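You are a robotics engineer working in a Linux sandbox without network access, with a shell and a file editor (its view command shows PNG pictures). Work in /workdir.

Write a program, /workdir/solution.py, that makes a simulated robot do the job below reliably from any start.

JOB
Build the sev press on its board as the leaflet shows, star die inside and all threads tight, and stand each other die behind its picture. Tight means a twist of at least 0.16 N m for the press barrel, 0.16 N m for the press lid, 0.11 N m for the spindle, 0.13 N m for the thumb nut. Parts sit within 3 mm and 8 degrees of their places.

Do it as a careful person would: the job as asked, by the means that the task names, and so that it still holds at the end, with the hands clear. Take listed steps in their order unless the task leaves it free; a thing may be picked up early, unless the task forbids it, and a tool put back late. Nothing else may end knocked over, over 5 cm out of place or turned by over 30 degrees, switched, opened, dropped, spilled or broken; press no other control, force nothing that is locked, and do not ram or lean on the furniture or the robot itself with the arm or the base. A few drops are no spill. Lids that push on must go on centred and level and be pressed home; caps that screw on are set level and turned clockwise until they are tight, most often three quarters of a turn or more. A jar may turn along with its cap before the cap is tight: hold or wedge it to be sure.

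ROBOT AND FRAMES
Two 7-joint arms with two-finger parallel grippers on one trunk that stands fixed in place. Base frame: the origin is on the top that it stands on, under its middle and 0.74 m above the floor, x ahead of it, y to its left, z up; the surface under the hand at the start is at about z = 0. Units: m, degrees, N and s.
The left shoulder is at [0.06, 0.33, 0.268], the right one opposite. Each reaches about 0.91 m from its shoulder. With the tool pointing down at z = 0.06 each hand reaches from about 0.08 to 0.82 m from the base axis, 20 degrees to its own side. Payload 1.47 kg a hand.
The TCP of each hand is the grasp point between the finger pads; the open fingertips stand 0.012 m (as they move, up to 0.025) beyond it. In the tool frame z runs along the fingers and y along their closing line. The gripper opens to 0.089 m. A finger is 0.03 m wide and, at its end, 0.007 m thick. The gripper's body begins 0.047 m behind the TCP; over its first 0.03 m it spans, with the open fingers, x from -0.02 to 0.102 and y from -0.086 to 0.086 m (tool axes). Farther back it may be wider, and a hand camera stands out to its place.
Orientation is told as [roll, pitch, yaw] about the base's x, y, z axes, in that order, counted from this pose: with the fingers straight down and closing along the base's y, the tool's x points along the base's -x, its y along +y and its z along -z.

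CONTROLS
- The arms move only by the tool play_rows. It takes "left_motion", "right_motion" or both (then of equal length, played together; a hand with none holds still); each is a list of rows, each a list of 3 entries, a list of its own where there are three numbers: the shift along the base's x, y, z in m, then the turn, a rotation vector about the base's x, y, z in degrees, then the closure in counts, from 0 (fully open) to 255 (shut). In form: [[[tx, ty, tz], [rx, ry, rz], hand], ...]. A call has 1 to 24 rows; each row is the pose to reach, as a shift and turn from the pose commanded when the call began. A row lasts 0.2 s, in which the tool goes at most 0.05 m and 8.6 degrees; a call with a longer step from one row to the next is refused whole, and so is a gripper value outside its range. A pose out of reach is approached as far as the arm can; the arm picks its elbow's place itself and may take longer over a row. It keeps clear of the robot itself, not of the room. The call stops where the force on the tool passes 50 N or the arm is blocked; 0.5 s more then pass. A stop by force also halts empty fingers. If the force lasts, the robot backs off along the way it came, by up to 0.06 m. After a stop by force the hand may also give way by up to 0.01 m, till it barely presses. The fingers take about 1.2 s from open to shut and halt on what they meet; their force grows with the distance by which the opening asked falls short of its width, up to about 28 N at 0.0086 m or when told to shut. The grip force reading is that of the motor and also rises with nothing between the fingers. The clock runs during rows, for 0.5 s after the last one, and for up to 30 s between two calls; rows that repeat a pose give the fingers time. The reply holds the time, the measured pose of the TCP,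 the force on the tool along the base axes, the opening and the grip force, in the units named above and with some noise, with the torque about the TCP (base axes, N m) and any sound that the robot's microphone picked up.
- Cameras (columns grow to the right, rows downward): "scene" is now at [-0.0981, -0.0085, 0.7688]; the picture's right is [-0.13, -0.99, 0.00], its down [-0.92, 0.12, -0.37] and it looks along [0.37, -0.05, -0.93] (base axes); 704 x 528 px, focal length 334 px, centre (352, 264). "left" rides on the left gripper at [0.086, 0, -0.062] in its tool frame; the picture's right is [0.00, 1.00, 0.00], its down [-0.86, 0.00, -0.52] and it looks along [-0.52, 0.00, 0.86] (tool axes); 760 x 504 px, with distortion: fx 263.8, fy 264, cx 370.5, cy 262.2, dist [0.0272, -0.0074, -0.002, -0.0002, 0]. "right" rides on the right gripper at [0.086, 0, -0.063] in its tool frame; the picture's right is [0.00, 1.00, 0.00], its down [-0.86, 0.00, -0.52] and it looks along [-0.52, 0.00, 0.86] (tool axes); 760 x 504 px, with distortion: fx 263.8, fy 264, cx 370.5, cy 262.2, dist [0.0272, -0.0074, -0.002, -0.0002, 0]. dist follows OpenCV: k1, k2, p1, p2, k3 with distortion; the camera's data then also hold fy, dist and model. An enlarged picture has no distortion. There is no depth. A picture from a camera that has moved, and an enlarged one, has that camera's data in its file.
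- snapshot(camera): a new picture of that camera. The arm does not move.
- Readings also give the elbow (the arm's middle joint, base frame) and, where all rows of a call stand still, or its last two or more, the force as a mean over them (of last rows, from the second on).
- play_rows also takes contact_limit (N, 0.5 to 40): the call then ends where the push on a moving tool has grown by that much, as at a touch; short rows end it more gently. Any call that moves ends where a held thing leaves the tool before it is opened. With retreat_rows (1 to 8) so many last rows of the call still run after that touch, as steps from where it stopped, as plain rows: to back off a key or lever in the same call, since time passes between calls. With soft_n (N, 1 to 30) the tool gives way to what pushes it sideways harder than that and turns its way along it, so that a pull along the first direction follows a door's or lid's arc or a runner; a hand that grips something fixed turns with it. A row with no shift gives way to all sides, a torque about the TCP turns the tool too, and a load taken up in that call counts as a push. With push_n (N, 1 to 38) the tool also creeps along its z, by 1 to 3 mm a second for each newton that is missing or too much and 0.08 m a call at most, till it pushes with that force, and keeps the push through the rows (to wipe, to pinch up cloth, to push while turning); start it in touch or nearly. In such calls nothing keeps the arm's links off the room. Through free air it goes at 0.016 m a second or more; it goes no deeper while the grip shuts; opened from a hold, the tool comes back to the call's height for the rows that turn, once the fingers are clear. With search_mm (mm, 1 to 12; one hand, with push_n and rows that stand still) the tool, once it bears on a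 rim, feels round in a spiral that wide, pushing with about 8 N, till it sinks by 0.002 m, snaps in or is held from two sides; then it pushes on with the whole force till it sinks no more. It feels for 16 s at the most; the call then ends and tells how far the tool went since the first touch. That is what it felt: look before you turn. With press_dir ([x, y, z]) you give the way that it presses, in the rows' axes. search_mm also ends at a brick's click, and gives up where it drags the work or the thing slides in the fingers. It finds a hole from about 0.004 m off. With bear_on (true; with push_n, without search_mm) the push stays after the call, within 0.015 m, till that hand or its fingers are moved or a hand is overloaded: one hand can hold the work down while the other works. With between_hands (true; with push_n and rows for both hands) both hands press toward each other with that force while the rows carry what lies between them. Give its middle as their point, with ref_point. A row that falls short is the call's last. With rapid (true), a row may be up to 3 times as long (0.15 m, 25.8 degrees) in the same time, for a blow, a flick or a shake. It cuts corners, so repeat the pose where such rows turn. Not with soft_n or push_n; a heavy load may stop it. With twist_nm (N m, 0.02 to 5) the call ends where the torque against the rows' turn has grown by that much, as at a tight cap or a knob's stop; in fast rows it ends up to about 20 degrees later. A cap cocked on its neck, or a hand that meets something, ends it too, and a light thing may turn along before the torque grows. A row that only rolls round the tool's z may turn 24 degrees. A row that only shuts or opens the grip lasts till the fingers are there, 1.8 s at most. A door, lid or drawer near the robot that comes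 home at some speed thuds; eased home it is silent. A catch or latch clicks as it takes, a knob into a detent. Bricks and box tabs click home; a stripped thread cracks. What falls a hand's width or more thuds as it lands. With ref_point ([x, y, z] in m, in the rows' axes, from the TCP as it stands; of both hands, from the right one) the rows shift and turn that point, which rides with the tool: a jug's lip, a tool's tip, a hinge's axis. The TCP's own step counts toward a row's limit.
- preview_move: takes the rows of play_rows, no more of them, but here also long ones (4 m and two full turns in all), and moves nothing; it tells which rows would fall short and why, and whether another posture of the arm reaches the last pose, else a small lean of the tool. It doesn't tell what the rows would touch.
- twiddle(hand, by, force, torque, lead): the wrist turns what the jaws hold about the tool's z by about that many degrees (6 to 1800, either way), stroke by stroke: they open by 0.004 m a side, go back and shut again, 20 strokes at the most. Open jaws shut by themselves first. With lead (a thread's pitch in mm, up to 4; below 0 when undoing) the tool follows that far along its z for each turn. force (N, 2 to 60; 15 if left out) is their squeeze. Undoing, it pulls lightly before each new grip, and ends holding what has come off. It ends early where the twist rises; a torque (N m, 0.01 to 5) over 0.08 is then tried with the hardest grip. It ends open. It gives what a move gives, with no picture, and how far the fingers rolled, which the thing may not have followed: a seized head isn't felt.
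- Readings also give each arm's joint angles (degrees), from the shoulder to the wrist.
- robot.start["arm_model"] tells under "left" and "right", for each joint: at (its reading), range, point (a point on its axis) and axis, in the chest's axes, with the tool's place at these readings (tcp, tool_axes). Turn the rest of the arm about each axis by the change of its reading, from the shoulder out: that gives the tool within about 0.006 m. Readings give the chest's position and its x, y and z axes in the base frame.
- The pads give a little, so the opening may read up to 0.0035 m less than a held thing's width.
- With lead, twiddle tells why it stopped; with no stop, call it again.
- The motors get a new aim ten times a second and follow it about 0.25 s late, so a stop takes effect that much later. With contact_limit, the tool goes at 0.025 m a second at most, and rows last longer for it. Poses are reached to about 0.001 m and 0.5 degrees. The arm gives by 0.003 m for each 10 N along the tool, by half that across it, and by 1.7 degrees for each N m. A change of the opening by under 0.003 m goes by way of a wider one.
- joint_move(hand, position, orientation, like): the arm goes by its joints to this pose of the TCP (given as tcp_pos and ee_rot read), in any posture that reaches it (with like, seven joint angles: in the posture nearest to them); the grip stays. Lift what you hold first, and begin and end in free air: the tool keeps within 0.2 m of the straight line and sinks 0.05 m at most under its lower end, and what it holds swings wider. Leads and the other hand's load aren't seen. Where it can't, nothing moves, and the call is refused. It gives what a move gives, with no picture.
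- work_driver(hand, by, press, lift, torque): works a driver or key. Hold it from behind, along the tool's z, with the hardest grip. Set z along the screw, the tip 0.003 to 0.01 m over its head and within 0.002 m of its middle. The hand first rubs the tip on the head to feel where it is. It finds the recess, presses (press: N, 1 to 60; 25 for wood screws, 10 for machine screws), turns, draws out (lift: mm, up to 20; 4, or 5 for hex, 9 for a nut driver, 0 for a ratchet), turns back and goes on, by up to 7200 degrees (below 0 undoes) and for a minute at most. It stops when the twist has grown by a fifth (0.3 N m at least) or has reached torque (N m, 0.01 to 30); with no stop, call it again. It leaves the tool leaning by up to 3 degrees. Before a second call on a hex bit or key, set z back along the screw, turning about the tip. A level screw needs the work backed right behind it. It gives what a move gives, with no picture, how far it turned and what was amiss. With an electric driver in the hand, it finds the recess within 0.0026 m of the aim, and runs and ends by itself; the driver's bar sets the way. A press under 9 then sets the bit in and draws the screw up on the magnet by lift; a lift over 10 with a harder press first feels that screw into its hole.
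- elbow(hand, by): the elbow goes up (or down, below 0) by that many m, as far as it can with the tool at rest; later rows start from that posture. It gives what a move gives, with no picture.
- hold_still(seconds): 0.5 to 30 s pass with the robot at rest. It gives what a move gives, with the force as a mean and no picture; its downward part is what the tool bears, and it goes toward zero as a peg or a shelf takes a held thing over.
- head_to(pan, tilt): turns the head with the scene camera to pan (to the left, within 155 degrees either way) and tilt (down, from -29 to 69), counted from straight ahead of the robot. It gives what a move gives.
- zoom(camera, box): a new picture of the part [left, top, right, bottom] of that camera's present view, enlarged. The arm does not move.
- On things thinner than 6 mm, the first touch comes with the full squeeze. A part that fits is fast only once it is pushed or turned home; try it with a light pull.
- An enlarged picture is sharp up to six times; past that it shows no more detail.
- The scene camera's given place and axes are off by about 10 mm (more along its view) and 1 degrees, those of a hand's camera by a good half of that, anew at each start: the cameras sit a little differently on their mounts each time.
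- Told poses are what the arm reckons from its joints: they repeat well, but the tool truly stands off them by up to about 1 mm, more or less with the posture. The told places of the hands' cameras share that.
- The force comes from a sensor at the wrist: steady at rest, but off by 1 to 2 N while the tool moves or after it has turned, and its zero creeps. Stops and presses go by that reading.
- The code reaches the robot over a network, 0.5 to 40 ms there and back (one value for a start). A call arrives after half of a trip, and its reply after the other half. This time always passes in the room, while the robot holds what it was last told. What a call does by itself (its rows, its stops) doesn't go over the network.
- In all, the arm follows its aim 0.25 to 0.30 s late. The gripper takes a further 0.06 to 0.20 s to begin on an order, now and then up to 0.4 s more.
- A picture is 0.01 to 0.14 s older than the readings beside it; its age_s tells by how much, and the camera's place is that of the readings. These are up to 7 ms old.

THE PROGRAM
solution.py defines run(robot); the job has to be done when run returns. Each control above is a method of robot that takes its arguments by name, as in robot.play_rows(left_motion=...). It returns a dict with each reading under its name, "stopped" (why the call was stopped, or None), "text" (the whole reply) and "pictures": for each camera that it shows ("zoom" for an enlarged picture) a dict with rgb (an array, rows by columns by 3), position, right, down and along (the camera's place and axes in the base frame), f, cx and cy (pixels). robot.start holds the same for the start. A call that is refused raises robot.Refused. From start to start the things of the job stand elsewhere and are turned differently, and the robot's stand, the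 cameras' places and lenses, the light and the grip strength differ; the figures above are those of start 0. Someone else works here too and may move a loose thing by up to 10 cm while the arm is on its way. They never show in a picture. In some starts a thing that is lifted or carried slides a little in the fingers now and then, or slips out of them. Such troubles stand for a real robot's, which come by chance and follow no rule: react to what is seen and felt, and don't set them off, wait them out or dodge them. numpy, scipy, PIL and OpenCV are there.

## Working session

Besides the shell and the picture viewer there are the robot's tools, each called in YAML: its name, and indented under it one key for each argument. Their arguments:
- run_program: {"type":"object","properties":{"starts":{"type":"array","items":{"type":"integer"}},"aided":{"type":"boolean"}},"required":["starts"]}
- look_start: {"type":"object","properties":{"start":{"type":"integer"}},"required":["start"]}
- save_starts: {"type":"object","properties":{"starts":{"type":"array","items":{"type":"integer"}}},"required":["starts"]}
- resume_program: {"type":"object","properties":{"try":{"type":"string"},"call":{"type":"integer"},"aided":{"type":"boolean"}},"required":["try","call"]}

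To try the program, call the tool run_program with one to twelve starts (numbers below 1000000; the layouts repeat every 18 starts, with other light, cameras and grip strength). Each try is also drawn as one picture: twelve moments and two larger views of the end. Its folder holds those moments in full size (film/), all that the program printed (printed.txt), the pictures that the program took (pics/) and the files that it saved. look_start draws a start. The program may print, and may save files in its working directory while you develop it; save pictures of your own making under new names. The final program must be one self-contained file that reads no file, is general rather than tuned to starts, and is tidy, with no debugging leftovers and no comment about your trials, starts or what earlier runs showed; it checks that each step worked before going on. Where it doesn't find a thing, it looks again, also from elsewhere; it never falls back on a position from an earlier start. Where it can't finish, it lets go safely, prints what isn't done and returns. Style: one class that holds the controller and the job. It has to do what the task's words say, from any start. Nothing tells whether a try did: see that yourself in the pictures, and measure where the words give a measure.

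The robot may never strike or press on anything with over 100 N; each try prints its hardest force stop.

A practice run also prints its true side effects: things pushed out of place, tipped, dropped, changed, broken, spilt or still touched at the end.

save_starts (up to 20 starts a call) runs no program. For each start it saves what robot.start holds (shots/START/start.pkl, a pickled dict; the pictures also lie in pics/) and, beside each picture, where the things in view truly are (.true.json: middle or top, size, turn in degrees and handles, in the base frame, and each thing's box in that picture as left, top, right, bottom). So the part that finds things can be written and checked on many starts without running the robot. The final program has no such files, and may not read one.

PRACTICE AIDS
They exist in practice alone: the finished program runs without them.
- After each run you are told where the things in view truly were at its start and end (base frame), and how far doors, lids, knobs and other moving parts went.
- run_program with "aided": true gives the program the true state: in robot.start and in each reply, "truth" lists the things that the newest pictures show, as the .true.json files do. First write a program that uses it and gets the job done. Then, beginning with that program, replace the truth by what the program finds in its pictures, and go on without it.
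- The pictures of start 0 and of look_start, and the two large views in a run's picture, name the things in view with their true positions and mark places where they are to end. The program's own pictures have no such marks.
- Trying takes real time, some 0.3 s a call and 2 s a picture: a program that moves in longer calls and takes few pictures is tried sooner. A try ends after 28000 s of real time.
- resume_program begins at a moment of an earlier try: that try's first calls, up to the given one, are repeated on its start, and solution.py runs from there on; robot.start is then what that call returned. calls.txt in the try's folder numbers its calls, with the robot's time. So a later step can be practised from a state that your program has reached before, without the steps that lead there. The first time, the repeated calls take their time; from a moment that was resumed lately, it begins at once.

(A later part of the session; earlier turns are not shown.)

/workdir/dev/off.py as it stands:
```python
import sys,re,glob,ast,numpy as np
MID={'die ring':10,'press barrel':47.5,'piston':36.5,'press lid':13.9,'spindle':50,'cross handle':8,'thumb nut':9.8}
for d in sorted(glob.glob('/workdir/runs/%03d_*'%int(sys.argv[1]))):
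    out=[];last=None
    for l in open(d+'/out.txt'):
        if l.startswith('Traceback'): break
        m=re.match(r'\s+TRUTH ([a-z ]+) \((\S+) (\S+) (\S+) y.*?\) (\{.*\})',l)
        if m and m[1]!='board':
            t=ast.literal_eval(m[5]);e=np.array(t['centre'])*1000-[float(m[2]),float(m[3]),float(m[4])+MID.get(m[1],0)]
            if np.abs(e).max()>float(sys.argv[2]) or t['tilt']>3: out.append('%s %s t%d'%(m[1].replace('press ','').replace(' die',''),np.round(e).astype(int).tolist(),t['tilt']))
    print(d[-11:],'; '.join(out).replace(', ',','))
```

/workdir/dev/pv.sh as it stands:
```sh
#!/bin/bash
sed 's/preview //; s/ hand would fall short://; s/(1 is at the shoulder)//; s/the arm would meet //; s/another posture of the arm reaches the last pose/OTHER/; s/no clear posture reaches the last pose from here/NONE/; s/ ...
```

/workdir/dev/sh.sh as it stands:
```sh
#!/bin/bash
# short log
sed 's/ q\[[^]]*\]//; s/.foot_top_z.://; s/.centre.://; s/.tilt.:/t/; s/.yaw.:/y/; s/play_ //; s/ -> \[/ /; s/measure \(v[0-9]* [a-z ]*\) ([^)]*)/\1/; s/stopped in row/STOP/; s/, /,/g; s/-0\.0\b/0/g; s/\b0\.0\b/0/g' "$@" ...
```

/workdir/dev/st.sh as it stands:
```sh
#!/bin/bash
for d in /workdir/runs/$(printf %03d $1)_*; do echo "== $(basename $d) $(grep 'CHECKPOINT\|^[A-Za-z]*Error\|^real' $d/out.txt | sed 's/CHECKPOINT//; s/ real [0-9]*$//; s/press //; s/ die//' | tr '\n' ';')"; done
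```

run_program:
  starts: [0,3,4,7,9,10,12,13,15,16,17,6]
  aided: true

```text
start 0: the program ran to its end; ended at 178 s after 118 calls; force stops 0; side effects: sev die coarse is still touched; picture: runs/027_start0/film.png
truly, at the start (base frame, m): press board middle [0.193, -0.095, 0.012], turned -89.0 degrees; die ring middle [0.334, 0.004, 0.01], turned -114.0 degrees; fine die middle [0.301, -0.31, 0.029], turned -90.0 degrees; coarse die middle [0.181, -0.31, 0.029], turned -90.0 degrees; ribbon die middle [0.361, -0.311, 0.029], turned -90.0 degrees; three hole die middle [0.241, -0.31, 0.029], turned -90.0 degrees; star die middle [0.261, -0.462, 0.026], turned -81.0 degrees; piston middle [0.417, 0.103, 0.037], turned 88.0 degrees; cross handle middle [0.134, 0.084, 0.008], turned 19.0 degrees; press barrel middle [0.285, 0.353, 0.048], turned 51.0 degrees; press lid middle [0.037, 0.183, 0.014], turned 149.0 degrees; spindle middle [0.34, -0.449, 0.062], turned -81.0 degrees; thumb nut middle [0.258, 0.127, 0.01], turned -106.0 degrees; sev press leaflet middle [0.524, -0.153, 0.133], turned -93.0 degrees; die holder middle [0.271, -0.31, 0.009], turned -90.0 degrees; parts holder middle [0.301, -0.455, 0.02], turned -81.0 degrees
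truly, at the end (base frame, m): press board middle [0.193, -0.095, 0.012], turned -89.0 degrees; die ring middle [0.334, 0.004, 0.01], turned -114.0 degrees; fine die middle [0.233, -0.119, 0.035], turned -89.0 degrees; coarse die middle [0.305, -0.289, 0.326], turned -90.0 degrees; ribbon die middle [0.388, -0.307, 0.03], turned -90.0 degrees; three hole die middle [0.268, -0.306, 0.03], turned -90.0 degrees; star die middle [0.261, -0.462, 0.026], turned -81.0 degrees; piston middle [0.417, 0.103, 0.037], turned 88.0 degrees; cross handle middle [0.134, 0.084, 0.008], turned 19.0 degrees; press barrel middle [0.285, 0.353, 0.048], turned 51.0 degrees; press lid middle [0.037, 0.183, 0.014], turned 149.0 degrees; spindle middle [0.34, -0.449, 0.062], turned -81.0 degrees; thumb nut middle [0.258, 0.127, 0.01], turned -106.0 degrees; die holder middle [0.298, -0.306, 0.009], turned -90.0 degrees; sev press leaflet middle [0.524, -0.153, 0.133], turned -93.0 degrees; parts holder middle [0.301, -0.455, 0.02], turned -81.0 degrees

start 3: the program ran to its end; ended at 359 s after 243 calls; force stops 0; side effects: sev die star is still touched; picture: runs/027_start3/film.png
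truly, at the start (base frame, m): press board middle [0.35, -0.127, 0.012], turned -94.0 degrees; die ring middle [0.484, 0.241, 0.01], turned 98.0 degrees; fine die middle [0.302, -0.323, 0.029], turned -85.0 degrees; coarse die middle [0.183, -0.333, 0.029], turned -85.0 degrees; ribbon die middle [0.362, -0.318, 0.029], turned -85.0 degrees; three hole die middle [0.242, -0.328, 0.029], turned -85.0 degrees; piston middle [0.232, -0.103, 0.037], turned 9.0 degrees; cross handle middle [0.356, 0.159, 0.008], turned -88.0 degrees; press barrel middle [0.133, 0.091, 0.048], turned 77.0 degrees; press lid middle [0.225, 0.246, 0.014], turned 118.0 degrees; thumb nut middle [0.253, 0.107, 0.01], turned -166.0 degrees; sev press leaflet middle [0.551, -0.12, 0.133], turned -94.0 degrees; parts holder middle [0.218, -0.468, 0.02], turned -82.0 degrees; die holder middle [0.272, -0.326, 0.009], turned -85.0 degrees
truly, at the end (base frame, m): press board middle [0.344, -0.124, 0.012], turned -91.0 degrees; die ring middle [0.346, -0.059, 0.026], turned 86.0 degrees; fine die middle [0.383, -0.15, 0.035], turned 89.0 degrees; coarse die middle [0.382, -0.217, 0.035], turned -91.0 degrees; ribbon die middle [0.327, -0.148, 0.035], turned -91.0 degrees; three hole die middle [0.325, -0.216, 0.036], turned -91.0 degrees; star die middle [0.22, -0.524, 0.33], turned -82.0 degrees; piston middle [0.232, -0.103, 0.037], turned 9.0 degrees; cross handle middle [0.356, 0.159, 0.008], turned -88.0 degrees; press barrel middle [0.133, 0.091, 0.048], turned 77.0 degrees; press lid middle [0.225, 0.246, 0.014], turned 118.0 degrees; spindle middle [0.258, -0.463, 0.062], turned -82.0 degrees; thumb nut middle [0.253, 0.107, 0.01], turned -166.0 degrees; parts holder middle [0.218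, -0.468, 0.02], turned -82.0 degrees; die holder middle [0.302, -0.328, 0.009], turned -85.0 degrees; header post middle [0.363, 0.79, 0.099], turned -90.0 degrees

start 4: the program ran to its end; ended at 785 s after 424 calls; force stops 0; side effects: sev nut is still touched; picture: runs/027_start4/film.png
truly, at the start (base frame, m): press board middle [0.306, 0.065, 0.012], turned -97.0 degrees; die ring middle [0.448, 0.078, 0.01], turned -179.0 degrees; fine die middle [0.417, -0.139, 0.029], turned -97.0 degrees; coarse die middle [0.298, -0.125, 0.029], turned -97.0 degrees; ribbon die middle [0.477, -0.147, 0.029], turned -97.0 degrees; three hole die middle [0.358, -0.132, 0.029], turned -97.0 degrees; star die middle [0.294, -0.277, 0.026], turned -95.0 degrees; piston middle [0.371, 0.518, 0.037], turned -129.0 degrees; cross handle middle [0.422, 0.245, 0.008], turned 8.0 degrees; press barrel middle [0.268, 0.34, 0.048], turned 169.0 degrees; press lid middle [0.359, 0.343, 0.014], turned 128.0 degrees; spindle middle [0.373, -0.283, 0.062], turned -95.0 degrees; thumb nut middle [0.204, 0.335, 0.01], turned -54.0 degrees; die holder middle [0.388, -0.136, 0.009], turned -97.0 degrees; sev press leaflet middle [0.639, 0.177, 0.133], turned -94.0 degrees; parts holder middle [0.333, -0.28, 0.02], turned -95.0 degrees
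truly, at the end (base frame, m): press board middle [0.305, 0.063, 0.012], turned -97.0 degrees; die ring middle [0.313, 0.128, 0.026], turned -159.0 degrees; fine die middle [0.343, 0.034, 0.036], turned -97.0 degrees; coarse die middle [0.334, -0.032, 0.036], turned -97.0 degrees; ribbon die middle [0.286, 0.04, 0.036], turned -97.0 degrees; three hole die middle [0.278, -0.026, 0.036], turned -96.0 degrees; piston middle [0.313, 0.128, 0.059], turned 172.0 degrees; cross handle middle [0.313, 0.127, 0.183], turned -81.0 degrees; press barrel middle [0.313, 0.128, 0.07], turned -152.0 degrees; press lid middle [0.313, 0.128, 0.12], turned 167.0 degrees; spindle middle [0.313, 0.128, 0.147], turned 7.0 degrees; thumb nut middle [0.31, 0.34, 0.327], turned -54.0 degrees; parts holder middle [0.333, -0.28, 0.02], turned -95.0 degrees; sev press leaflet middle [0.639, 0.177, 0.133], turned -94.0 degrees

start 7: the program ran to its end; ended at 384 s after 274 calls; force stops 0; side effects: sev die star is still touched; picture: runs/027_start7/film.png
truly, at the start (base frame, m): press board middle [0.311, -0.025, 0.012], turned -107.0 degrees; die ring middle [0.37, 0.386, 0.01], turned 0.0 degrees; fine die middle [0.336, -0.253, 0.029], turned -89.0 degrees; coarse die middle [0.216, -0.255, 0.029], turned -89.0 degrees; ribbon die middle [0.396, -0.251, 0.029], turned -89.0 degrees; three hole die middle [0.276, -0.254, 0.029], turned -89.0 degrees; star die middle [0.238, -0.38, 0.026], turned -117.0 degrees; piston middle [0.582, 0.17, 0.037], turned 140.0 degrees; cross handle middle [0.459, -0.029, 0.008], turned 96.0 degrees; press barrel middle [0.562, 0.314, 0.048], turned -84.0 degrees; press lid middle [0.325, 0.199, 0.014], turned 113.0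 degrees; spindle middle [0.309, -0.417, 0.062], turned -117.0 degrees; thumb nut middle [0.275, 0.27, 0.01], turned 169.0 degrees; die holder middle [0.306, -0.253, 0.009], turned -89.0 degrees; sev press leaflet middle [0.618, -0.095, 0.133], turned -86.0 degrees; parts holder middle [0.274, -0.398, 0.02], turned -117.0 degrees
truly, at the end (base frame, m): press board middle [0.311, -0.025, 0.012], turned -107.0 degrees; die ring middle [0.33, 0.037, 0.026], turned -107.0 degrees; fine die middle [0.343, -0.061, 0.035], turned -107.0 degrees; coarse die middle [0.323, -0.125, 0.035], turned -107.0 degrees; ribbon die middle [0.288, -0.044, 0.035], turned -107.0 degrees; three hole die middle [0.268, -0.108, 0.035], turned -107.0 degrees; star die middle [0.301, -0.398, 0.33], turned -119.0 degrees; piston middle [0.582, 0.17, 0.037], turned 140.0 degrees; cross handle middle [0.459, -0.029, 0.008], turned 96.0 degrees; press barrel middle [0.562, 0.314, 0.048], turned -84.0 degrees; press lid middle [0.325, 0.199, 0.014], turned 113.0 degrees; spindle middle [0.309, -0.417, 0.062], turned -117.0 degrees; thumb nut middle [0.275, 0.27, 0.01], turned 169.0 degrees; parts holder middle [0.274, -0.398, 0.02], turned -117.0 degrees; die holder middle [0.305, -0.253, 0.009], turned -89.0 degrees

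start 9: the program ran to its end; ended at 990 s after 475 calls; force stops 0; side effects: none; picture: runs/027_start9/film.png
truly, at the start (base frame, m): press board middle [0.338, 0.07, 0.012], turned -90.0 degrees; die ring middle [0.4, 0.498, 0.01], turned -136.0 degrees; fine die middle [0.324, -0.154, 0.029], turned -101.0 degrees; coarse die middle [0.207, -0.131, 0.029], turned -101.0 degrees; ribbon die middle [0.383, -0.166, 0.029], turned -101.0 degrees; three hole die middle [0.265, -0.142, 0.029], turned -101.0 degrees; star die middle [0.238, -0.319, 0.026], turned -63.0 degrees; piston middle [0.206, 0.202, 0.037], turned 172.0 degrees; cross handle middle [0.27, 0.328, 0.008], turned -45.0 degrees; press barrel middle [0.469, 0.11, 0.048], turned -22.0 degrees; press lid middle [0.375, 0.298, 0.014], turned 171.0 degrees; spindle middle [0.309, -0.283, 0.062], turned -63.0 degrees; thumb nut middle [0.395, 0.396, 0.01], turned -170.0 degrees; die holder middle [0.295, -0.148, 0.009], turned -101.0 degrees; sev press leaflet middle [0.628, 0.157, 0.133], turned -87.0 degrees; parts holder middle [0.273, -0.301, 0.02], turned -63.0 degrees
truly, at the end (base frame, m): press board middle [0.338, 0.07, 0.012], turned -90.0 degrees; die ring middle [0.338, 0.135, 0.026], turned 88.0 degrees; fine die middle [0.378, 0.045, 0.036], turned -90.0 degrees; coarse die middle [0.378, -0.022, 0.035], turned -91.0 degrees; ribbon die middle [0.321, 0.045, 0.036], turned -90.0 degrees; three hole die middle [0.321, -0.022, 0.036], turned -91.0 degrees; cross handle middle [0.338, 0.135, 0.182], turned -90.0 degrees; press barrel middle [0.338, 0.135, 0.07], turned 34.0 degrees; press lid middle [0.338, 0.135, 0.12], turned -157.0 degrees; spindle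 middle [0.338, 0.135, 0.147], turned 89.0 degrees; thumb nut middle [0.338, 0.135, 0.196], turned -153.0 degrees; parts holder middle [0.273, -0.301, 0.02], turned -63.0 degrees

start 10: the program ran to its end; ended at 202 s after 114 calls; force stops 0; side effects: none; picture: runs/027_start10/film.png
truly, at the start (base frame, m): press board middle [0.265, -0.089, 0.012], turned -89.0 degrees; die ring middle [0.389, 0.121, 0.01], turned -24.0 degrees; fine die middle [0.3, -0.294, 0.029], turned -93.0 degrees; coarse die middle [0.18, -0.287, 0.029], turned -93.0 degrees; ribbon die middle [0.36, -0.297, 0.029], turned -93.0 degrees; three hole die middle [0.24, -0.29, 0.029], turned -93.0 degrees; star die middle [0.247, -0.428, 0.026], turned -75.0 degrees; piston middle [0.122, -0.079, 0.037], turned 81.0 degrees; cross handle middle [0.397, -0.029, 0.008], turned -112.0 degrees; press barrel middle [0.382, 0.248, 0.048], turned 152.0 degrees; press lid middle [0.228, 0.212, 0.014], turned -158.0 degrees; spindle middle [0.324, -0.407, 0.062], turned -75.0 degrees; thumb nut middle [0.425, 0.353, 0.01], turned 55.0 degrees; sev press leaflet middle [0.602, -0.019, 0.133], turned -94.0 degrees; die holder middle [0.27, -0.292, 0.009], turned -93.0 degrees; parts holder middle [0.286, -0.417, 0.02], turned -75.0 degrees
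truly, at the end (base frame, m): press board middle [0.265, -0.089, 0.012], turned -89.0 degrees; die ring middle [0.389, 0.121, 0.01], turned -24.0 degrees; fine die middle [0.3, -0.294, 0.029], turned -93.0 degrees; coarse die middle [0.18, -0.287, 0.029], turned -93.0 degrees; ribbon die middle [0.36, -0.297, 0.029], turned -93.0 degrees; three hole die middle [0.24, -0.29, 0.029], turned -93.0 degrees; star die middle [0.247, -0.428, 0.026], turned -75.0 degrees; piston middle [0.122, -0.079, 0.037], turned 81.0 degrees; cross handle middle [0.397, -0.029, 0.008], turned -112.0 degrees; press barrel middle [0.382, 0.248, 0.048], turned 152.0 degrees; press lid middle [0.228, 0.212, 0.014], turned -158.0 degrees; spindle middle [0.324, -0.407, 0.062], turned -75.0 degrees; thumb nut middle [0.425, 0.353, 0.01], turned 55.0 degrees; die holder middle [0.27, -0.292, 0.009], turned -93.0 degrees; parts holder middle [0.286, -0.417, 0.02], turned -75.0 degrees; sev press leaflet middle [0.602, -0.019, 0.133], turned -94.0 degrees

start 12: the program ran to its end; ended at 472 s after 328 calls; force stops 0; side effects: sev lid is still touched; picture: runs/027_start12/film.png
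truly, at the start (base frame, m): press board middle [0.339, -0.027, 0.012], turned -89.0 degrees; die ring middle [0.188, -0.083, 0.01], turned -88.0 degrees; fine die middle [0.432, -0.258, 0.029], turned -89.0 degrees; coarse die middle [0.312, -0.259, 0.029], turned -89.0 degrees; ribbon die middle [0.492, -0.258, 0.029], turned -89.0 degrees; three hole die middle [0.372, -0.259, 0.029], turned -89.0 degrees; star die middle [0.328, -0.359, 0.026], turned -105.0 degrees; piston middle [0.485, -0.097, 0.037], turned -37.0 degrees; cross handle middle [0.391, 0.195, 0.008], turned -112.0 degrees; press barrel middle [0.483, 0.143, 0.048], turned -7.0 degrees; press lid middle [0.159, 0.197, 0.014], turned 123.0 degrees; spindle middle [0.406, -0.38, 0.062], turned -105.0 degrees; thumb nut middle [0.273, 0.392, 0.01], turned -100.0 degrees; die holder middle [0.402, -0.259, 0.009], turned -89.0 degrees; parts holder middle [0.367, -0.37, 0.02], turned -105.0 degrees; sev press leaflet middle [0.658, -0.026, 0.133], turned -93.0 degrees
truly, at the end (base frame, m): press board middle [0.339, -0.027, 0.012], turned -89.0 degrees; die ring middle [0.337, 0.038, 0.026], turned -31.0 degrees; fine die middle [0.379, -0.051, 0.036], turned -89.0 degrees; coarse die middle [0.38, -0.118, 0.036], turned -88.0 degrees; ribbon die middle [0.322, -0.052, 0.036], turned -88.0 degrees; three hole die middle [0.323, -0.119, 0.036], turned -88.0 degrees; piston middle [0.337, 0.037, 0.059], turned 0.0 degrees; cross handle middle [0.391, 0.195, 0.008], turned -112.0 degrees; press barrel middle [0.337, 0.038, 0.07], turned 18.0 degrees; press lid middle [0.211, 0.13, 0.34], turned 123.0 degrees; spindle middle [0.406, -0.38, 0.062], turned -105.0 degrees; thumb nut middle [0.273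, 0.392, 0.01], turned -100.0 degrees; parts holder middle [0.367, -0.37, 0.02], turned -105.0 degrees; die holder middle [0.401, -0.259, 0.009], turned -89.0 degrees

start 13: the program ran to its end; ended at 271 s after 185 calls; force stops 0; side effects: sev ring is still touched; picture: runs/027_start13/film.png
truly, at the start (base frame, m): press board middle [0.299, -0.092, 0.012], turned -95.0 degrees; die ring middle [0.152, 0.213, 0.01], turned -25.0 degrees; fine die middle [0.324, -0.297, 0.029], turned -93.0 degrees; coarse die middle [0.204, -0.29, 0.029], turned -93.0 degrees; ribbon die middle [0.384, -0.301, 0.029], turned -93.0 degrees; three hole die middle [0.264, -0.294, 0.029], turned -93.0 degrees; star die middle [0.308, -0.429, 0.026], turned -82.0 degrees; piston middle [0.307, 0.245, 0.037], turned 142.0 degrees; cross handle middle [0.584, 0.229, 0.008], turned 155.0 degrees; press barrel middle [0.451, -0.093, 0.048], turned 123.0 degrees; press lid middle [0.275, 0.13, 0.014], turned 136.0 degrees; spindle middle [0.387, -0.417, 0.062], turned -82.0 degrees; thumb nut middle [0.466, 0.024, 0.01], turned 22.0 degrees; sev press leaflet middle [0.617, -0.112, 0.133], turned -95.0 degrees; parts holder middle [0.347, -0.423, 0.02], turned -82.0 degrees; die holder middle [0.294, -0.296, 0.009], turned -93.0 degrees
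truly, at the end (base frame, m): press board middle [0.299, -0.092, 0.012], turned -95.0 degrees; die ring middle [0.215, 0.133, 0.329], turned -25.0 degrees; fine die middle [0.337, -0.121, 0.035], turned -95.0 degrees; coarse die middle [0.332, -0.187, 0.035], turned -95.0 degrees; ribbon die middle [0.28, -0.116, 0.035], turned -95.0 degrees; three hole die middle [0.274, -0.182, 0.035], turned 85.0 degrees; star die middle [0.308, -0.429, 0.026], turned -82.0 degrees; piston middle [0.307, 0.245, 0.037], turned 142.0 degrees; cross handle middle [0.584, 0.229, 0.008], turned 155.0 degrees; press barrel middle [0.451, -0.093, 0.048], turned 123.0 degrees; press lid middle [0.275, 0.13, 0.014], turned 136.0 degrees; spindle middle [0.387, -0.417, 0.062], turned -82.0 degrees; thumb nut middle [0.466, 0.024, 0.01], turned 22.0 degrees; parts holder middle [0.347, -0.423, 0.02], turned -82.0 degrees; die holder middle [0.294, -0.296, 0.009], turned -93.0 degrees

start 15: the program ran to its end; ended at 991 s after 465 calls; force stops 0; side effects: none; picture: runs/027_start15/film.png
truly, at the start (base frame, m): press board middle [0.328, 0.104, 0.012], turned -91.0 degrees; die ring middle [0.367, 0.528, 0.01], turned -133.0 degrees; fine die middle [0.32, -0.097, 0.029], turned -75.0 degrees; coarse die middle [0.204, -0.128, 0.029], turned -75.0 degrees; ribbon die middle [0.378, -0.082, 0.029], turned -75.0 degrees; three hole die middle [0.262, -0.113, 0.029], turned -75.0 degrees; star die middle [0.334, -0.281, 0.026], turned -86.0 degrees; piston middle [0.454, 0.213, 0.037], turned -16.0 degrees; cross handle middle [0.495, 0.436, 0.008], turned -169.0 degrees; press barrel middle [0.266, 0.323, 0.048], turned 93.0 degrees; press lid middle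 [0.388, 0.308, 0.014], turned -172.0 degrees; spindle middle [0.414, -0.276, 0.062], turned -86.0 degrees; thumb nut middle [0.181, 0.173, 0.01], turned 11.0 degrees; die holder middle [0.291, -0.105, 0.009], turned -75.0 degrees; parts holder middle [0.374, -0.278, 0.02], turned -86.0 degrees; sev press leaflet middle [0.653, 0.112, 0.133], turned -85.0 degrees
truly, at the end (base frame, m): press board middle [0.323, 0.108, 0.012], turned -90.0 degrees; die ring middle [0.323, 0.173, 0.026], turned 148.0 degrees; fine die middle [0.364, 0.082, 0.036], turned -90.0 degrees; coarse die middle [0.364, 0.015, 0.036], turned -90.0 degrees; ribbon die middle [0.307, 0.083, 0.036], turned -90.0 degrees; three hole die middle [0.307, 0.016, 0.036], turned -90.0 degrees; piston middle [0.323, 0.172, 0.059], turned -19.0 degrees; cross handle middle [0.324, 0.172, 0.182], turned 91.0 degrees; press barrel middle [0.323, 0.173, 0.07], turned 116.0 degrees; press lid middle [0.323, 0.173, 0.12], turned -134.0 degrees; spindle middle [0.323, 0.173, 0.147], turned 0.0 degrees; thumb nut middle [0.323, 0.173, 0.196], turned 29.0 degrees; parts holder middle [0.374, -0.278, 0.02], turned -86.0 degrees

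start 16: the program ran to its end; ended at 335 s after 270 calls; force stops 0; side effects: sev barrel is still touched; picture: runs/027_start16/film.png
truly, at the start (base frame, m): press board middle [0.326, -0.118, 0.012], turned -79.0 degrees; die ring middle [0.316, 0.297, 0.01], turned -145.0 degrees; fine die middle [0.393, -0.339, 0.029], turned -81.0 degrees; coarse die middle [0.275, -0.359, 0.029], turned -81.0 degrees; ribbon die middle [0.453, -0.329, 0.029], turned -81.0 degrees; three hole die middle [0.334, -0.349, 0.029], turned -81.0 degrees; star die middle [0.232, -0.48, 0.026], turned -100.0 degrees; piston middle [0.307, 0.171, 0.037], turned -3.0 degrees; cross handle middle [0.472, 0.075, 0.008], turned -74.0 degrees; press barrel middle [0.155, 0.192, 0.048], turned -82.0 degrees; press lid middle [0.158, 0.073, 0.014], turned 159.0 degrees; spindle middle [0.311, -0.494, 0.062], turned -100.0 degrees; thumb nut middle [0.326, 0.083, 0.01], turned -68.0 degrees; parts holder middle [0.271, -0.487, 0.02], turned -100.0 degrees; die holder middle [0.364, -0.344, 0.009], turned -81.0 degrees; sev press leaflet middle [0.617, -0.226, 0.133], turned -83.0 degrees
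truly, at the end (base frame, m): press board middle [0.327, -0.119, 0.012], turned -80.0 degrees; die ring middle [0.315, -0.056, 0.026], turned 161.0 degrees; fine die middle [0.37, -0.137, 0.035], turned -79.0 degrees; coarse die middle [0.383, -0.202, 0.035], turned -78.0 degrees; ribbon die middle [0.315, -0.147, 0.035], turned -80.0 degrees; three hole die middle [0.327, -0.213, 0.035], turned -79.0 degrees; star die middle [0.315, -0.056, 0.021], turned 74.0 degrees; piston middle [0.307, 0.171, 0.037], turned -3.0 degrees; cross handle middle [0.472, 0.075, 0.008], turned -74.0 degrees; press barrel middle [0.204, 0.125, 0.312], turned -82.0 degrees; press lid middle [0.158, 0.073, 0.014], turned 159.0 degrees; spindle middle [0.311, -0.494, 0.062], turned -100.0 degrees; thumb nut middle [0.326, 0.083, 0.01], turned -68.0 degrees; parts holder middle [0.271, -0.487, 0.02], turned -100.0 degrees; die holder middle [0.364, -0.344, 0.009], turned -81.0 degrees; sev press leaflet middle [0.617, -0.226, 0.133], turned -83.0 degrees

start 17: the program ran to its end; ended at 846 s after 465 calls; force stops 0; side effects: sev nut is still touched; picture: runs/027_start17/film.png
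truly, at the start (base frame, m): press board middle [0.236, 0.018, 0.012], turned -92.0 degrees; die ring middle [0.002, 0.126, 0.01], turned -170.0 degrees; fine die middle [0.306, -0.185, 0.029], turned -84.0 degrees; coarse die middle [0.186, -0.197, 0.029], turned -84.0 degrees; ribbon die middle [0.366, -0.18, 0.029], turned -84.0 degrees; three hole die middle [0.246, -0.191, 0.029], turned -84.0 degrees; star die middle [0.322, -0.34, 0.026], turned -77.0 degrees; piston middle [0.354, -0.019, 0.037], turned -68.0 degrees; cross handle middle [0.376, 0.156, 0.008], turned -45.0 degrees; press barrel middle [0.365, 0.361, 0.048], turned 110.0 degrees; press lid middle [0.174, 0.251, 0.014], turned 12.0 degrees; spindle middle [0.4, -0.322, 0.062], turned -77.0 degrees; thumb nut middle [0.234, 0.347, 0.01], turned 113.0 degrees; sev press leaflet middle [0.571, -0.01, 0.133], turned -90.0 degrees; die holder middle [0.276, -0.188, 0.009], turned -84.0 degrees; parts holder middle [0.361, -0.331, 0.02], turned -77.0 degrees
truly, at the end (base frame, m): press board middle [0.236, 0.018, 0.012], turned -93.0 degrees; die ring middle [0.239, 0.083, 0.026], turned 145.0 degrees; fine die middle [0.275, -0.008, 0.035], turned -93.0 degrees; coarse die middle [0.272, -0.076, 0.036], turned -93.0 degrees; ribbon die middle [0.218, -0.006, 0.036], turned -93.0 degrees; three hole die middle [0.215, -0.073, 0.035], turned -93.0 degrees; piston middle [0.239, 0.083, 0.059], turned -38.0 degrees; cross handle middle [0.239, 0.082, 0.183], turned -90.0 degrees; press barrel middle [0.239, 0.083, 0.07], turned 95.0 degrees; press lid middle [0.239, 0.083, 0.12], turned 9.0 degrees; spindle middle [0.239, 0.083, 0.147], turned 2.0 degrees; thumb nut middle [0.307, 0.353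, 0.328], turned 113.0 degrees; parts holder middle [0.361, -0.331, 0.02], turned -77.0 degrees; die holder middle [0.276, -0.188, 0.009], turned -84.0 degrees

start 6: the program ran to its end; ended at 201 s after 129 calls; force stops 0; side effects: sev die ribbon is still touched; picture: runs/027_start6/film.png
truly, at the start (base frame, m): press board middle [0.218, -0.03, 0.012], turned -93.0 degrees; die ring middle [0.378, 0.315, 0.01], turned 5.0 degrees; fine die middle [0.318, -0.218, 0.029], turned -88.0 degrees; coarse die middle [0.198, -0.222, 0.029], turned -88.0 degrees; ribbon die middle [0.378, -0.216, 0.029], turned -88.0 degrees; three hole die middle [0.258, -0.22, 0.029], turned -88.0 degrees; star die middle [0.199, -0.329, 0.026], turned -97.0 degrees; piston middle [0.354, -0.042, 0.037], turned 77.0 degrees; cross handle middle [0.366, 0.192, 0.008], turned -134.0 degrees; press barrel middle [0.167, 0.222, 0.048], turned 13.0 degrees; press lid middle [0.189, 0.448, 0.014], turned -103.0 degrees; spindle middle [0.278, -0.338, 0.062], turned -97.0 degrees; thumb nut middle [0.189, 0.289, 0.01], turned -9.0 degrees; sev press leaflet middle [0.541, -0.137, 0.133], turned -97.0 degrees; die holder middle [0.288, -0.219, 0.009], turned -88.0 degrees; parts holder middle [0.238, -0.333, 0.02], turned -97.0 degrees
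truly, at the end (base frame, m): press board middle [0.218, -0.03, 0.012], turned -93.0 degrees; die ring middle [0.378, 0.315, 0.01], turned 5.0 degrees; fine die middle [0.257, -0.058, 0.035], turned -94.0 degrees; coarse die middle [0.253, -0.125, 0.035], turned 87.0 degrees; ribbon die middle [0.378, -0.217, 0.326], turned -88.0 degrees; three hole die middle [0.258, -0.22, 0.029], turned -88.0 degrees; star die middle [0.199, -0.329, 0.026], turned -97.0 degrees; piston middle [0.354, -0.042, 0.037], turned 77.0 degrees; cross handle middle [0.366, 0.192, 0.008], turned -134.0 degrees; press barrel middle [0.167, 0.222, 0.048], turned 13.0 degrees; press lid middle [0.189, 0.448, 0.014], turned -103.0 degrees; spindle middle [0.278, -0.338, 0.062], turned -97.0 degrees; thumb nut middle [0.189, 0.289, 0.01], turned -9.0 degrees; sev press leaflet middle [0.541, -0.137, 0.133], turned -97.0 degrees; die holder middle [0.288, -0.219, 0.009], turned -88.0 degrees; parts holder middle [0.238, -0.333, 0.02], turned -97.0 degrees
```

```bash
cd /workdir; dev/st.sh 27 | sed 's/ [0-9]* \(prepared\|coarse\|three hole\|fine\|ribbon\|ring\|star\|barrel\|piston\|lid\|spindle\|cross handle\);/./g'; grep -A4 TROUBLE runs/027_*/out.txt | grep 'TROUBLE\|TRUTH' | dev/sh.sh | cut -c10-; python dev/off.py 27 2
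```

```text
== 027_start0 ..RuntimeError: can't reach the place of the coarse; 114 failed;real 337;
== 027_start10 .RuntimeError: the fingers missed the holder; 110 failed;real 340;
== 027_start12 .........RuntimeError: can't reach the place of the lid; 324 failed;real 578;
== 027_start13 .....RuntimeError: can't reach the place of the ring; 181 failed;real 405;
== 027_start15 ............ 462 thumb nut;real 1136;
== 027_start16 .......RuntimeError: can't reach the place of the barrel; 266 failed;real 502;
== 027_start17 ............RuntimeError: can't reach the place of the thumb nut; 461 failed;real 940;
== 027_start3 ... 126 trouble;...RuntimeError: can't reach the place of the star; 239 failed;real 488;
== 027_start4 ............RuntimeError: can't reach the place of the thumb nut; 420 failed;real 881;
== 027_start6 ...RuntimeError: can't reach the place of the ribbon; 125 failed;real 357;
== 027_start7 ..... 168 trouble; 192 trouble; 208 trouble;.RuntimeError: can't reach the place of the star; 270 failed;real 533;
== 027_start9 ...... 190 trouble;...... 472 thumb nut;real 1120;
start3/out.txt:TROUBLE ribbon die LookupError('the ribbon die slipped out of the fingers')
start3/out.txt-    TRUTH ribbon die (364.8 -246.1 100.0 y91.5 t88.5,1.5) { [0.393,-0.319,0.029],y -85.0,t 1, [0.004,0.055]}
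start7/out.txt:TROUBLE die ring LookupError('the die ring slipped out of the fingers')
start7/out.txt-    TRUTH die ring (342.7 141.6 74.0 y27.2 t0.2,-0.2) { [0.369,0.268,0.01],y -2.0,t 0, [0,0.02]}
start7/out.txt:TROUBLE die ring LookupError('the die ring slipped out of the fingers')
start7/out.txt-    TRUTH die ring (357.3 206.0 73.5 y-30.5 t0.3,-0.1) { [0.376,0.259,0.01],y -5.0,t 0, [0,0.02]}
start7/out.txt:TROUBLE die ring LookupError('the die ring slipped out of the fingers')
start7/out.txt-    TRUTH die ring (376.1 260.5 29.9 y-4.0 t0.1,0.1) { [0.379,0.254,0.01],y -3.0,t 0, [0,0.02]}
start9/out.txt:TROUBLE star die LookupError('the star die slipped out of the fingers')
start9/out.txt-    TRUTH star die (236.5 -318.2 55.5 y-63.5 t-0.2,0) { [0.237,-0.318,0.026],y -61.0,t 0, [0.024,0.027]}
/027_start0 
027_start10 
027_start12 
027_start13 
027_start15 spindle [-2,-1,-1] t0; spindle [0,-2,-1] t0; thumb nut [0,-2,-2] t0
027_start16 die ring [0,-1,-5] t0
027_start17 lid [-1,0,-3] t0
/027_start3 fine [0,0,-2] t0; ribbon [28,-73,-71] t1
/027_start4 spindle [-1,-3,-1] t0
/027_start6 
/027_start7 ribbon [0,-1,-5] t0; die ring [26,126,-74] t0; die ring [19,53,-74] t0; die ring [3,-6,-30] t0
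/027_start9 star [0,0,-30] t0; spindle [1,-2,-4] t0
```

```bash
cd /workdir
for s in 13 16 6; do n=$(grep -n Traceback runs/027_start$s/out.txt | head -1 | cut -d: -f1); m=$(head -$n runs/027_start$s/out.txt | grep -n '> bring' | tail -1 | cut -d: -f1); sed -n "$m,$((m+6))p" runs/027_start$s/out.txt | dev/pv.sh | sed 's/ F\[.*q\[/ q[/' | cut -c1-170; echo; done; grep -A14 '> draw_out' runs/027_start10/out.txt | head -16 | W=150 dev/sh.sh; grep 'w[0-9.]*/2[0-9]' runs/027_start10/out.txt runs/027_start3/out.txt | head -4 | W=150 dev/sh.sh
```

```text
  > bring left
  #175 t268.4 play_ l11  p[214.8, 133.2, 349.8] r[0.1, -0.2, 155.1] q[124, -28, -47, 114, 160, -87, -123]
  #176 joint_move REFUSED it found no way there; nothing moved
  #177 joint_move REFUSED it found no way there; nothing moved
  #178 joint_move REFUSED it found no way there; nothing moved
  #179 joint_move REFUSED it found no way there; nothing moved
  #180 joint_move REFUSED it found no way there; nothing moved

  > bring left
  #254 t331.4 play_ l8  p[203.2, 125.1, 350.2] r[-0.2, -0.3, 140.1] q[128, -28, -47, 113, 160, -87, -134]
  #255 joint_move REFUSED it found no way there; nothing moved
  #256 joint_move REFUSED it found no way there; nothing moved
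  #257 joint_move REFUSED it found no way there; nothing moved
  #258 joint_move REFUSED it found no way there; nothing moved
  #259 joint_move REFUSED it found no way there; nothing moved

  > bring right
  #123 t199.3 play_ r7  p[378.2, -216.4, 349.8] r[-0.1, -0.1, -88.4] q[126, -19, -87, 95, 161, -86, 130]
  #124 joint_move REFUSED it found no way there; nothing moved
  #125 joint_move REFUSED it found no way there; nothing moved
Traceback (most recent call last):
  File "solution.py", line 24, in run
    try: s.build()

 > draw_out
  > seize die holder
   > hover die holder
  #53 t107.2 r24  p[283.6,-284.7,159.6] r[-0.2,0.1,25.8] F[-0.2,-1.1,0.4] Tz-0.02 w88.8/0
  #54 t109.3 r8  p[270.3,-290.3,139.9] r[0,0,-3.6] F[0.06,0.01,-0.3] Tz0.01 w88.8/0
   < hover [right (0 0 25.5 y0.0 t0.0,-0.2)]
   = v55 die holder (270.5 -290.0 0.7 y176.4 t-0.1,-0.2) 1]
  #56 t111.3 r8  p[269.4,-289.8,76.1] r[-0.1,0.1,-3.6] F[-0.2,-0.1,0.4] Tz0.01 w88.8/0 right hand out of reach,approached as far as the arm can: row 4
   = v57 die holder (270.4 -290.5 0.3 y176.3 t-0.1,-0.2) 1]
  #58 t113.2 r12  p[270.0,-290.3,52.7] r[-0.1,0.1,-3.7] F[-0.3,-0.1,-0.2] Tz0.01 w88.8/0.1 right hand out of reach,approached as far as the arm can: r
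  #59 t113.9 r9 {'contact_limit': 6} p[270.0,-290.4,52.8] r[-0.1,0,-3.7] F[0.1,-0.1,0] Tz0.0 w88.8/0.1 right hand out of reach,approached as far as th
  #60 t116.0 r2  p[270.1,-290.4,52.7] r[-0.1,0,-3.7] F[-0.03,-0.05,0.03] Tz-0.01 w0.0/17.9
 > let_go
  #61 t117.3 r2  p[270.1,-290.4,52.7] r[-0.1,0,-3.7] F[-0.02,-0.1,0.02] Tz0.0 w12.0/0.1
  #62 t118.9 r5  p[269.7,-291.3,112.5] r[0,0,-3.6] F[-0.36,-0.01,0.21] Tz0.0 w12.0/0.1
 > draw_out
runs/027_start10/out.txt:  #71 t131.9 r2  p[270.1,-289.7,57.4] r[0,-0.1,-3.7] F[0.09,-0.01,0.1] Tz0.0 w0.0/22.6
runs/027_start10/out.txt:  #83 t151.1 r2  p[269.4,-290.0,57.5] r[0,0.2,-3.5] F[0.02,-0.01,-0.06] Tz0.0 w0.0/20.4
runs/027_start10/out.txt:  #95 t172.3 r2  p[270.2,-290.0,56.4] r[-0.1,0,-3.7] F[-0.08,0.08,0.09] Tz0.0 w0.0/22.9
runs/027_start10/out.txt:  #108 t197.1 r2  p[270.5,-289.9,51.6] r[-0.1,0.3,-3.4] F[0,-0.04,-0.03] Tz0.0 w0.0/20.8
```

```bash
cd /workdir && grep -h -B9 TROUBLE runs/027_start7/out.txt runs/027_start3/out.txt | grep '#\|TROUBLE\|check_hold \[' | W=130 dev/sh.sh; grep -c search_mm runs/027_*/out.txt | tr '\n' ' '; grep -h '< in_slot' runs/027_*/out.txt | sort | uniq -c; grep -h 'sound\|thud\|click\|crack' runs/027_*/out.txt | sed 's/.*q\[[^]]*\]//' | cut -c1-100 | sort | uniq -c
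```

```text
  #164 t256.5 l8  p[369.1,386.5,59.4] r[0.2,0.1,179.9] F[0.25,-0.17,-1.11] Tz-0.01 w59.2/20.4
   < check_hold [0.9055 0.9134 [-0.1 -0.   0.1  0.1 -0.1  0.1]]
  #168 t259.8 l18  p[340.6,138.2,104.0] r[0.2,0,146.2] F[-0.6,-1.2,0.4] Tz-0.01 w0.0/12.4 STOP 12 (left hand): the held thing left
TROUBLE die ring LookupError('the die ring slipped out of the fingers')
  #188 t283.2 l8  p[369.0,269.3,59.9] r[0.2,0.2,-121.2] F[-0.33,-0.01,-1.25] Tz0.0 w58.9/20.6
   < check_hold [0.9213 0.9213 [-0.1 -0.1  0.   0.1 -0.1  0.1]]
  #192 t285.7 l22  p[357.7,204.2,103.1] r[0.1,0,-151.1] F[-0.7,-0.2,-1.0] Tz0.01 w0.0/13.1 STOP 8 (left hand): the held thing left
TROUBLE die ring LookupError('the die ring slipped out of the fingers')
  #202 t296.9 l8  p[375.9,260.4,45.1] r[-0.1,0,-124.1] F[0.06,-0.37,-0.44] Tz0.0 w73.3/0.1
  #204 t298.6 l5  p[376.8,258.8,40.0] r[-0.1,0,-124.1] F[-0.09,-0.15,-0.46] Tz0.0 w73.3/0.2
  #205 t300.4 l6 {'contact_limit': 6} p[375.9,258.4,29.1] r[-0.1,0.1,-124.1] F[-0.09,-0.03,0.49] Tz-0.01 w73.3/0.1
  #206 t302.0 l2  p[376.0,258.3,29.2] r[-0.1,0.1,-124.1] F[-0.22,0.11,0.8] Tz0.01 w59.2/20.6
  #208 t305.1 l8  p[375.9,259.1,59.6] r[-0.1,0,-124.1] F[-0.49,-0.22,-0.13] Tz0.0 w0.0/15.5 STOP 8 (left hand): the held thing lef
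TROUBLE die ring LookupError('the die ring slipped out of the fingers')
  #121 t198.4 r9 {'contact_limit': 6} p[391.7,-319.0,53.9] r[-0.3,0,95.4] F[-0.03,-0.03,0.1] Tz0.0 w19.9/0
  #122 t200.0 r2  p[391.7,-319.0,53.8] r[-0.3,0,95.4] F[-0.11,-0.01,0.13] Tz0.0 w3.2/23.4
  #123 t202.1 r8  p[392.2,-318.9,84.0] r[-0.3,0,95.4] F[-0.07,0.12,-0.29] Tz0.0 w3.2/22.7
  #126 t204.7 r14  p[365.0,-245.4,125.2] r[-0.3,0.4,91.5] F[-0.2,-0.1,-0.4] Tz0.01 w0.0/21.5 STOP 7 (right hand): the held thing l
TROUBLE ribbon die LookupError('the ribbon die slipped out of the fingers')
runs/027_start0/out.txt:0 runs/027_start10/out.txt:0 runs/027_start12/out.txt:0 runs/027_start13/out.txt:0 runs/027_start15/out.txt:1 runs/027_start16/out.txt:1 runs/027_start17/out.txt:2 runs/027_start3/out.txt:1 runs/027_start4/out.txt:1 runs/027_start6/out.txt:0 runs/027_start7/out.txt:0 runs/027_start9/out.txt:0       3     < in_slot False
      3     < in_slot True
```

```bash
cd /workdir; ls; ls dev src runs; wc -l src/*.py dev/job.py
```

```text
dev
pics
runs
shots
solution.py
src
start0
dev:
__pycache__
base.py
build.sh
cal.pkl
full.py
harness.py
job.py
layouts.py
m1.py
m2.py
m3.py
m4.py
m5.py
mont.py
off.py
ov.py
plan.py
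pv.sh
reach.py
sh.sh
st.sh
t1.py
t2.py
t3.py
t4.py
t5.py
vis.py
vs.py
why.py

runs:
002_start0
003_start0
004_start0
005_start15
006_start6
007_start0
007_start3
008_start0
008_start3
009_start3
010_start3
011_start3
012_start3
013_start15
013_start3
014_start15
015_start15
016_start0
016_start6
017_start0
017_start3
018_start5
019_start0
019_start5
019_start6
019_start8
020_start0
020_start5
020_start6
020_start8
021_start1
021_start11
021_start12
021_start2
022_start1
022_start11
022_start12
022_start2
023_start3
024_start0
024_start1
024_start11
024_start12
024_start13
024_start14
024_start2
024_start4
024_start7
024_start9
025_start13
026_start13
027_start0
027_start10
027_start12
027_start13
027_start15
027_start16
027_start17
027_start3
027_start4
027_start6
027_start7
027_start9

src:
a_geometry.py
b_models.py
c_vision.py
d_arm.py
e_controller.py
f_job.py
    75 src/a_geometry.py
   210 src/b_models.py
   239 src/c_vision.py
    62 src/d_arm.py
   435 src/e_controller.py
   422 src/f_job.py
  1443 dev/job.py
  2886 total
```

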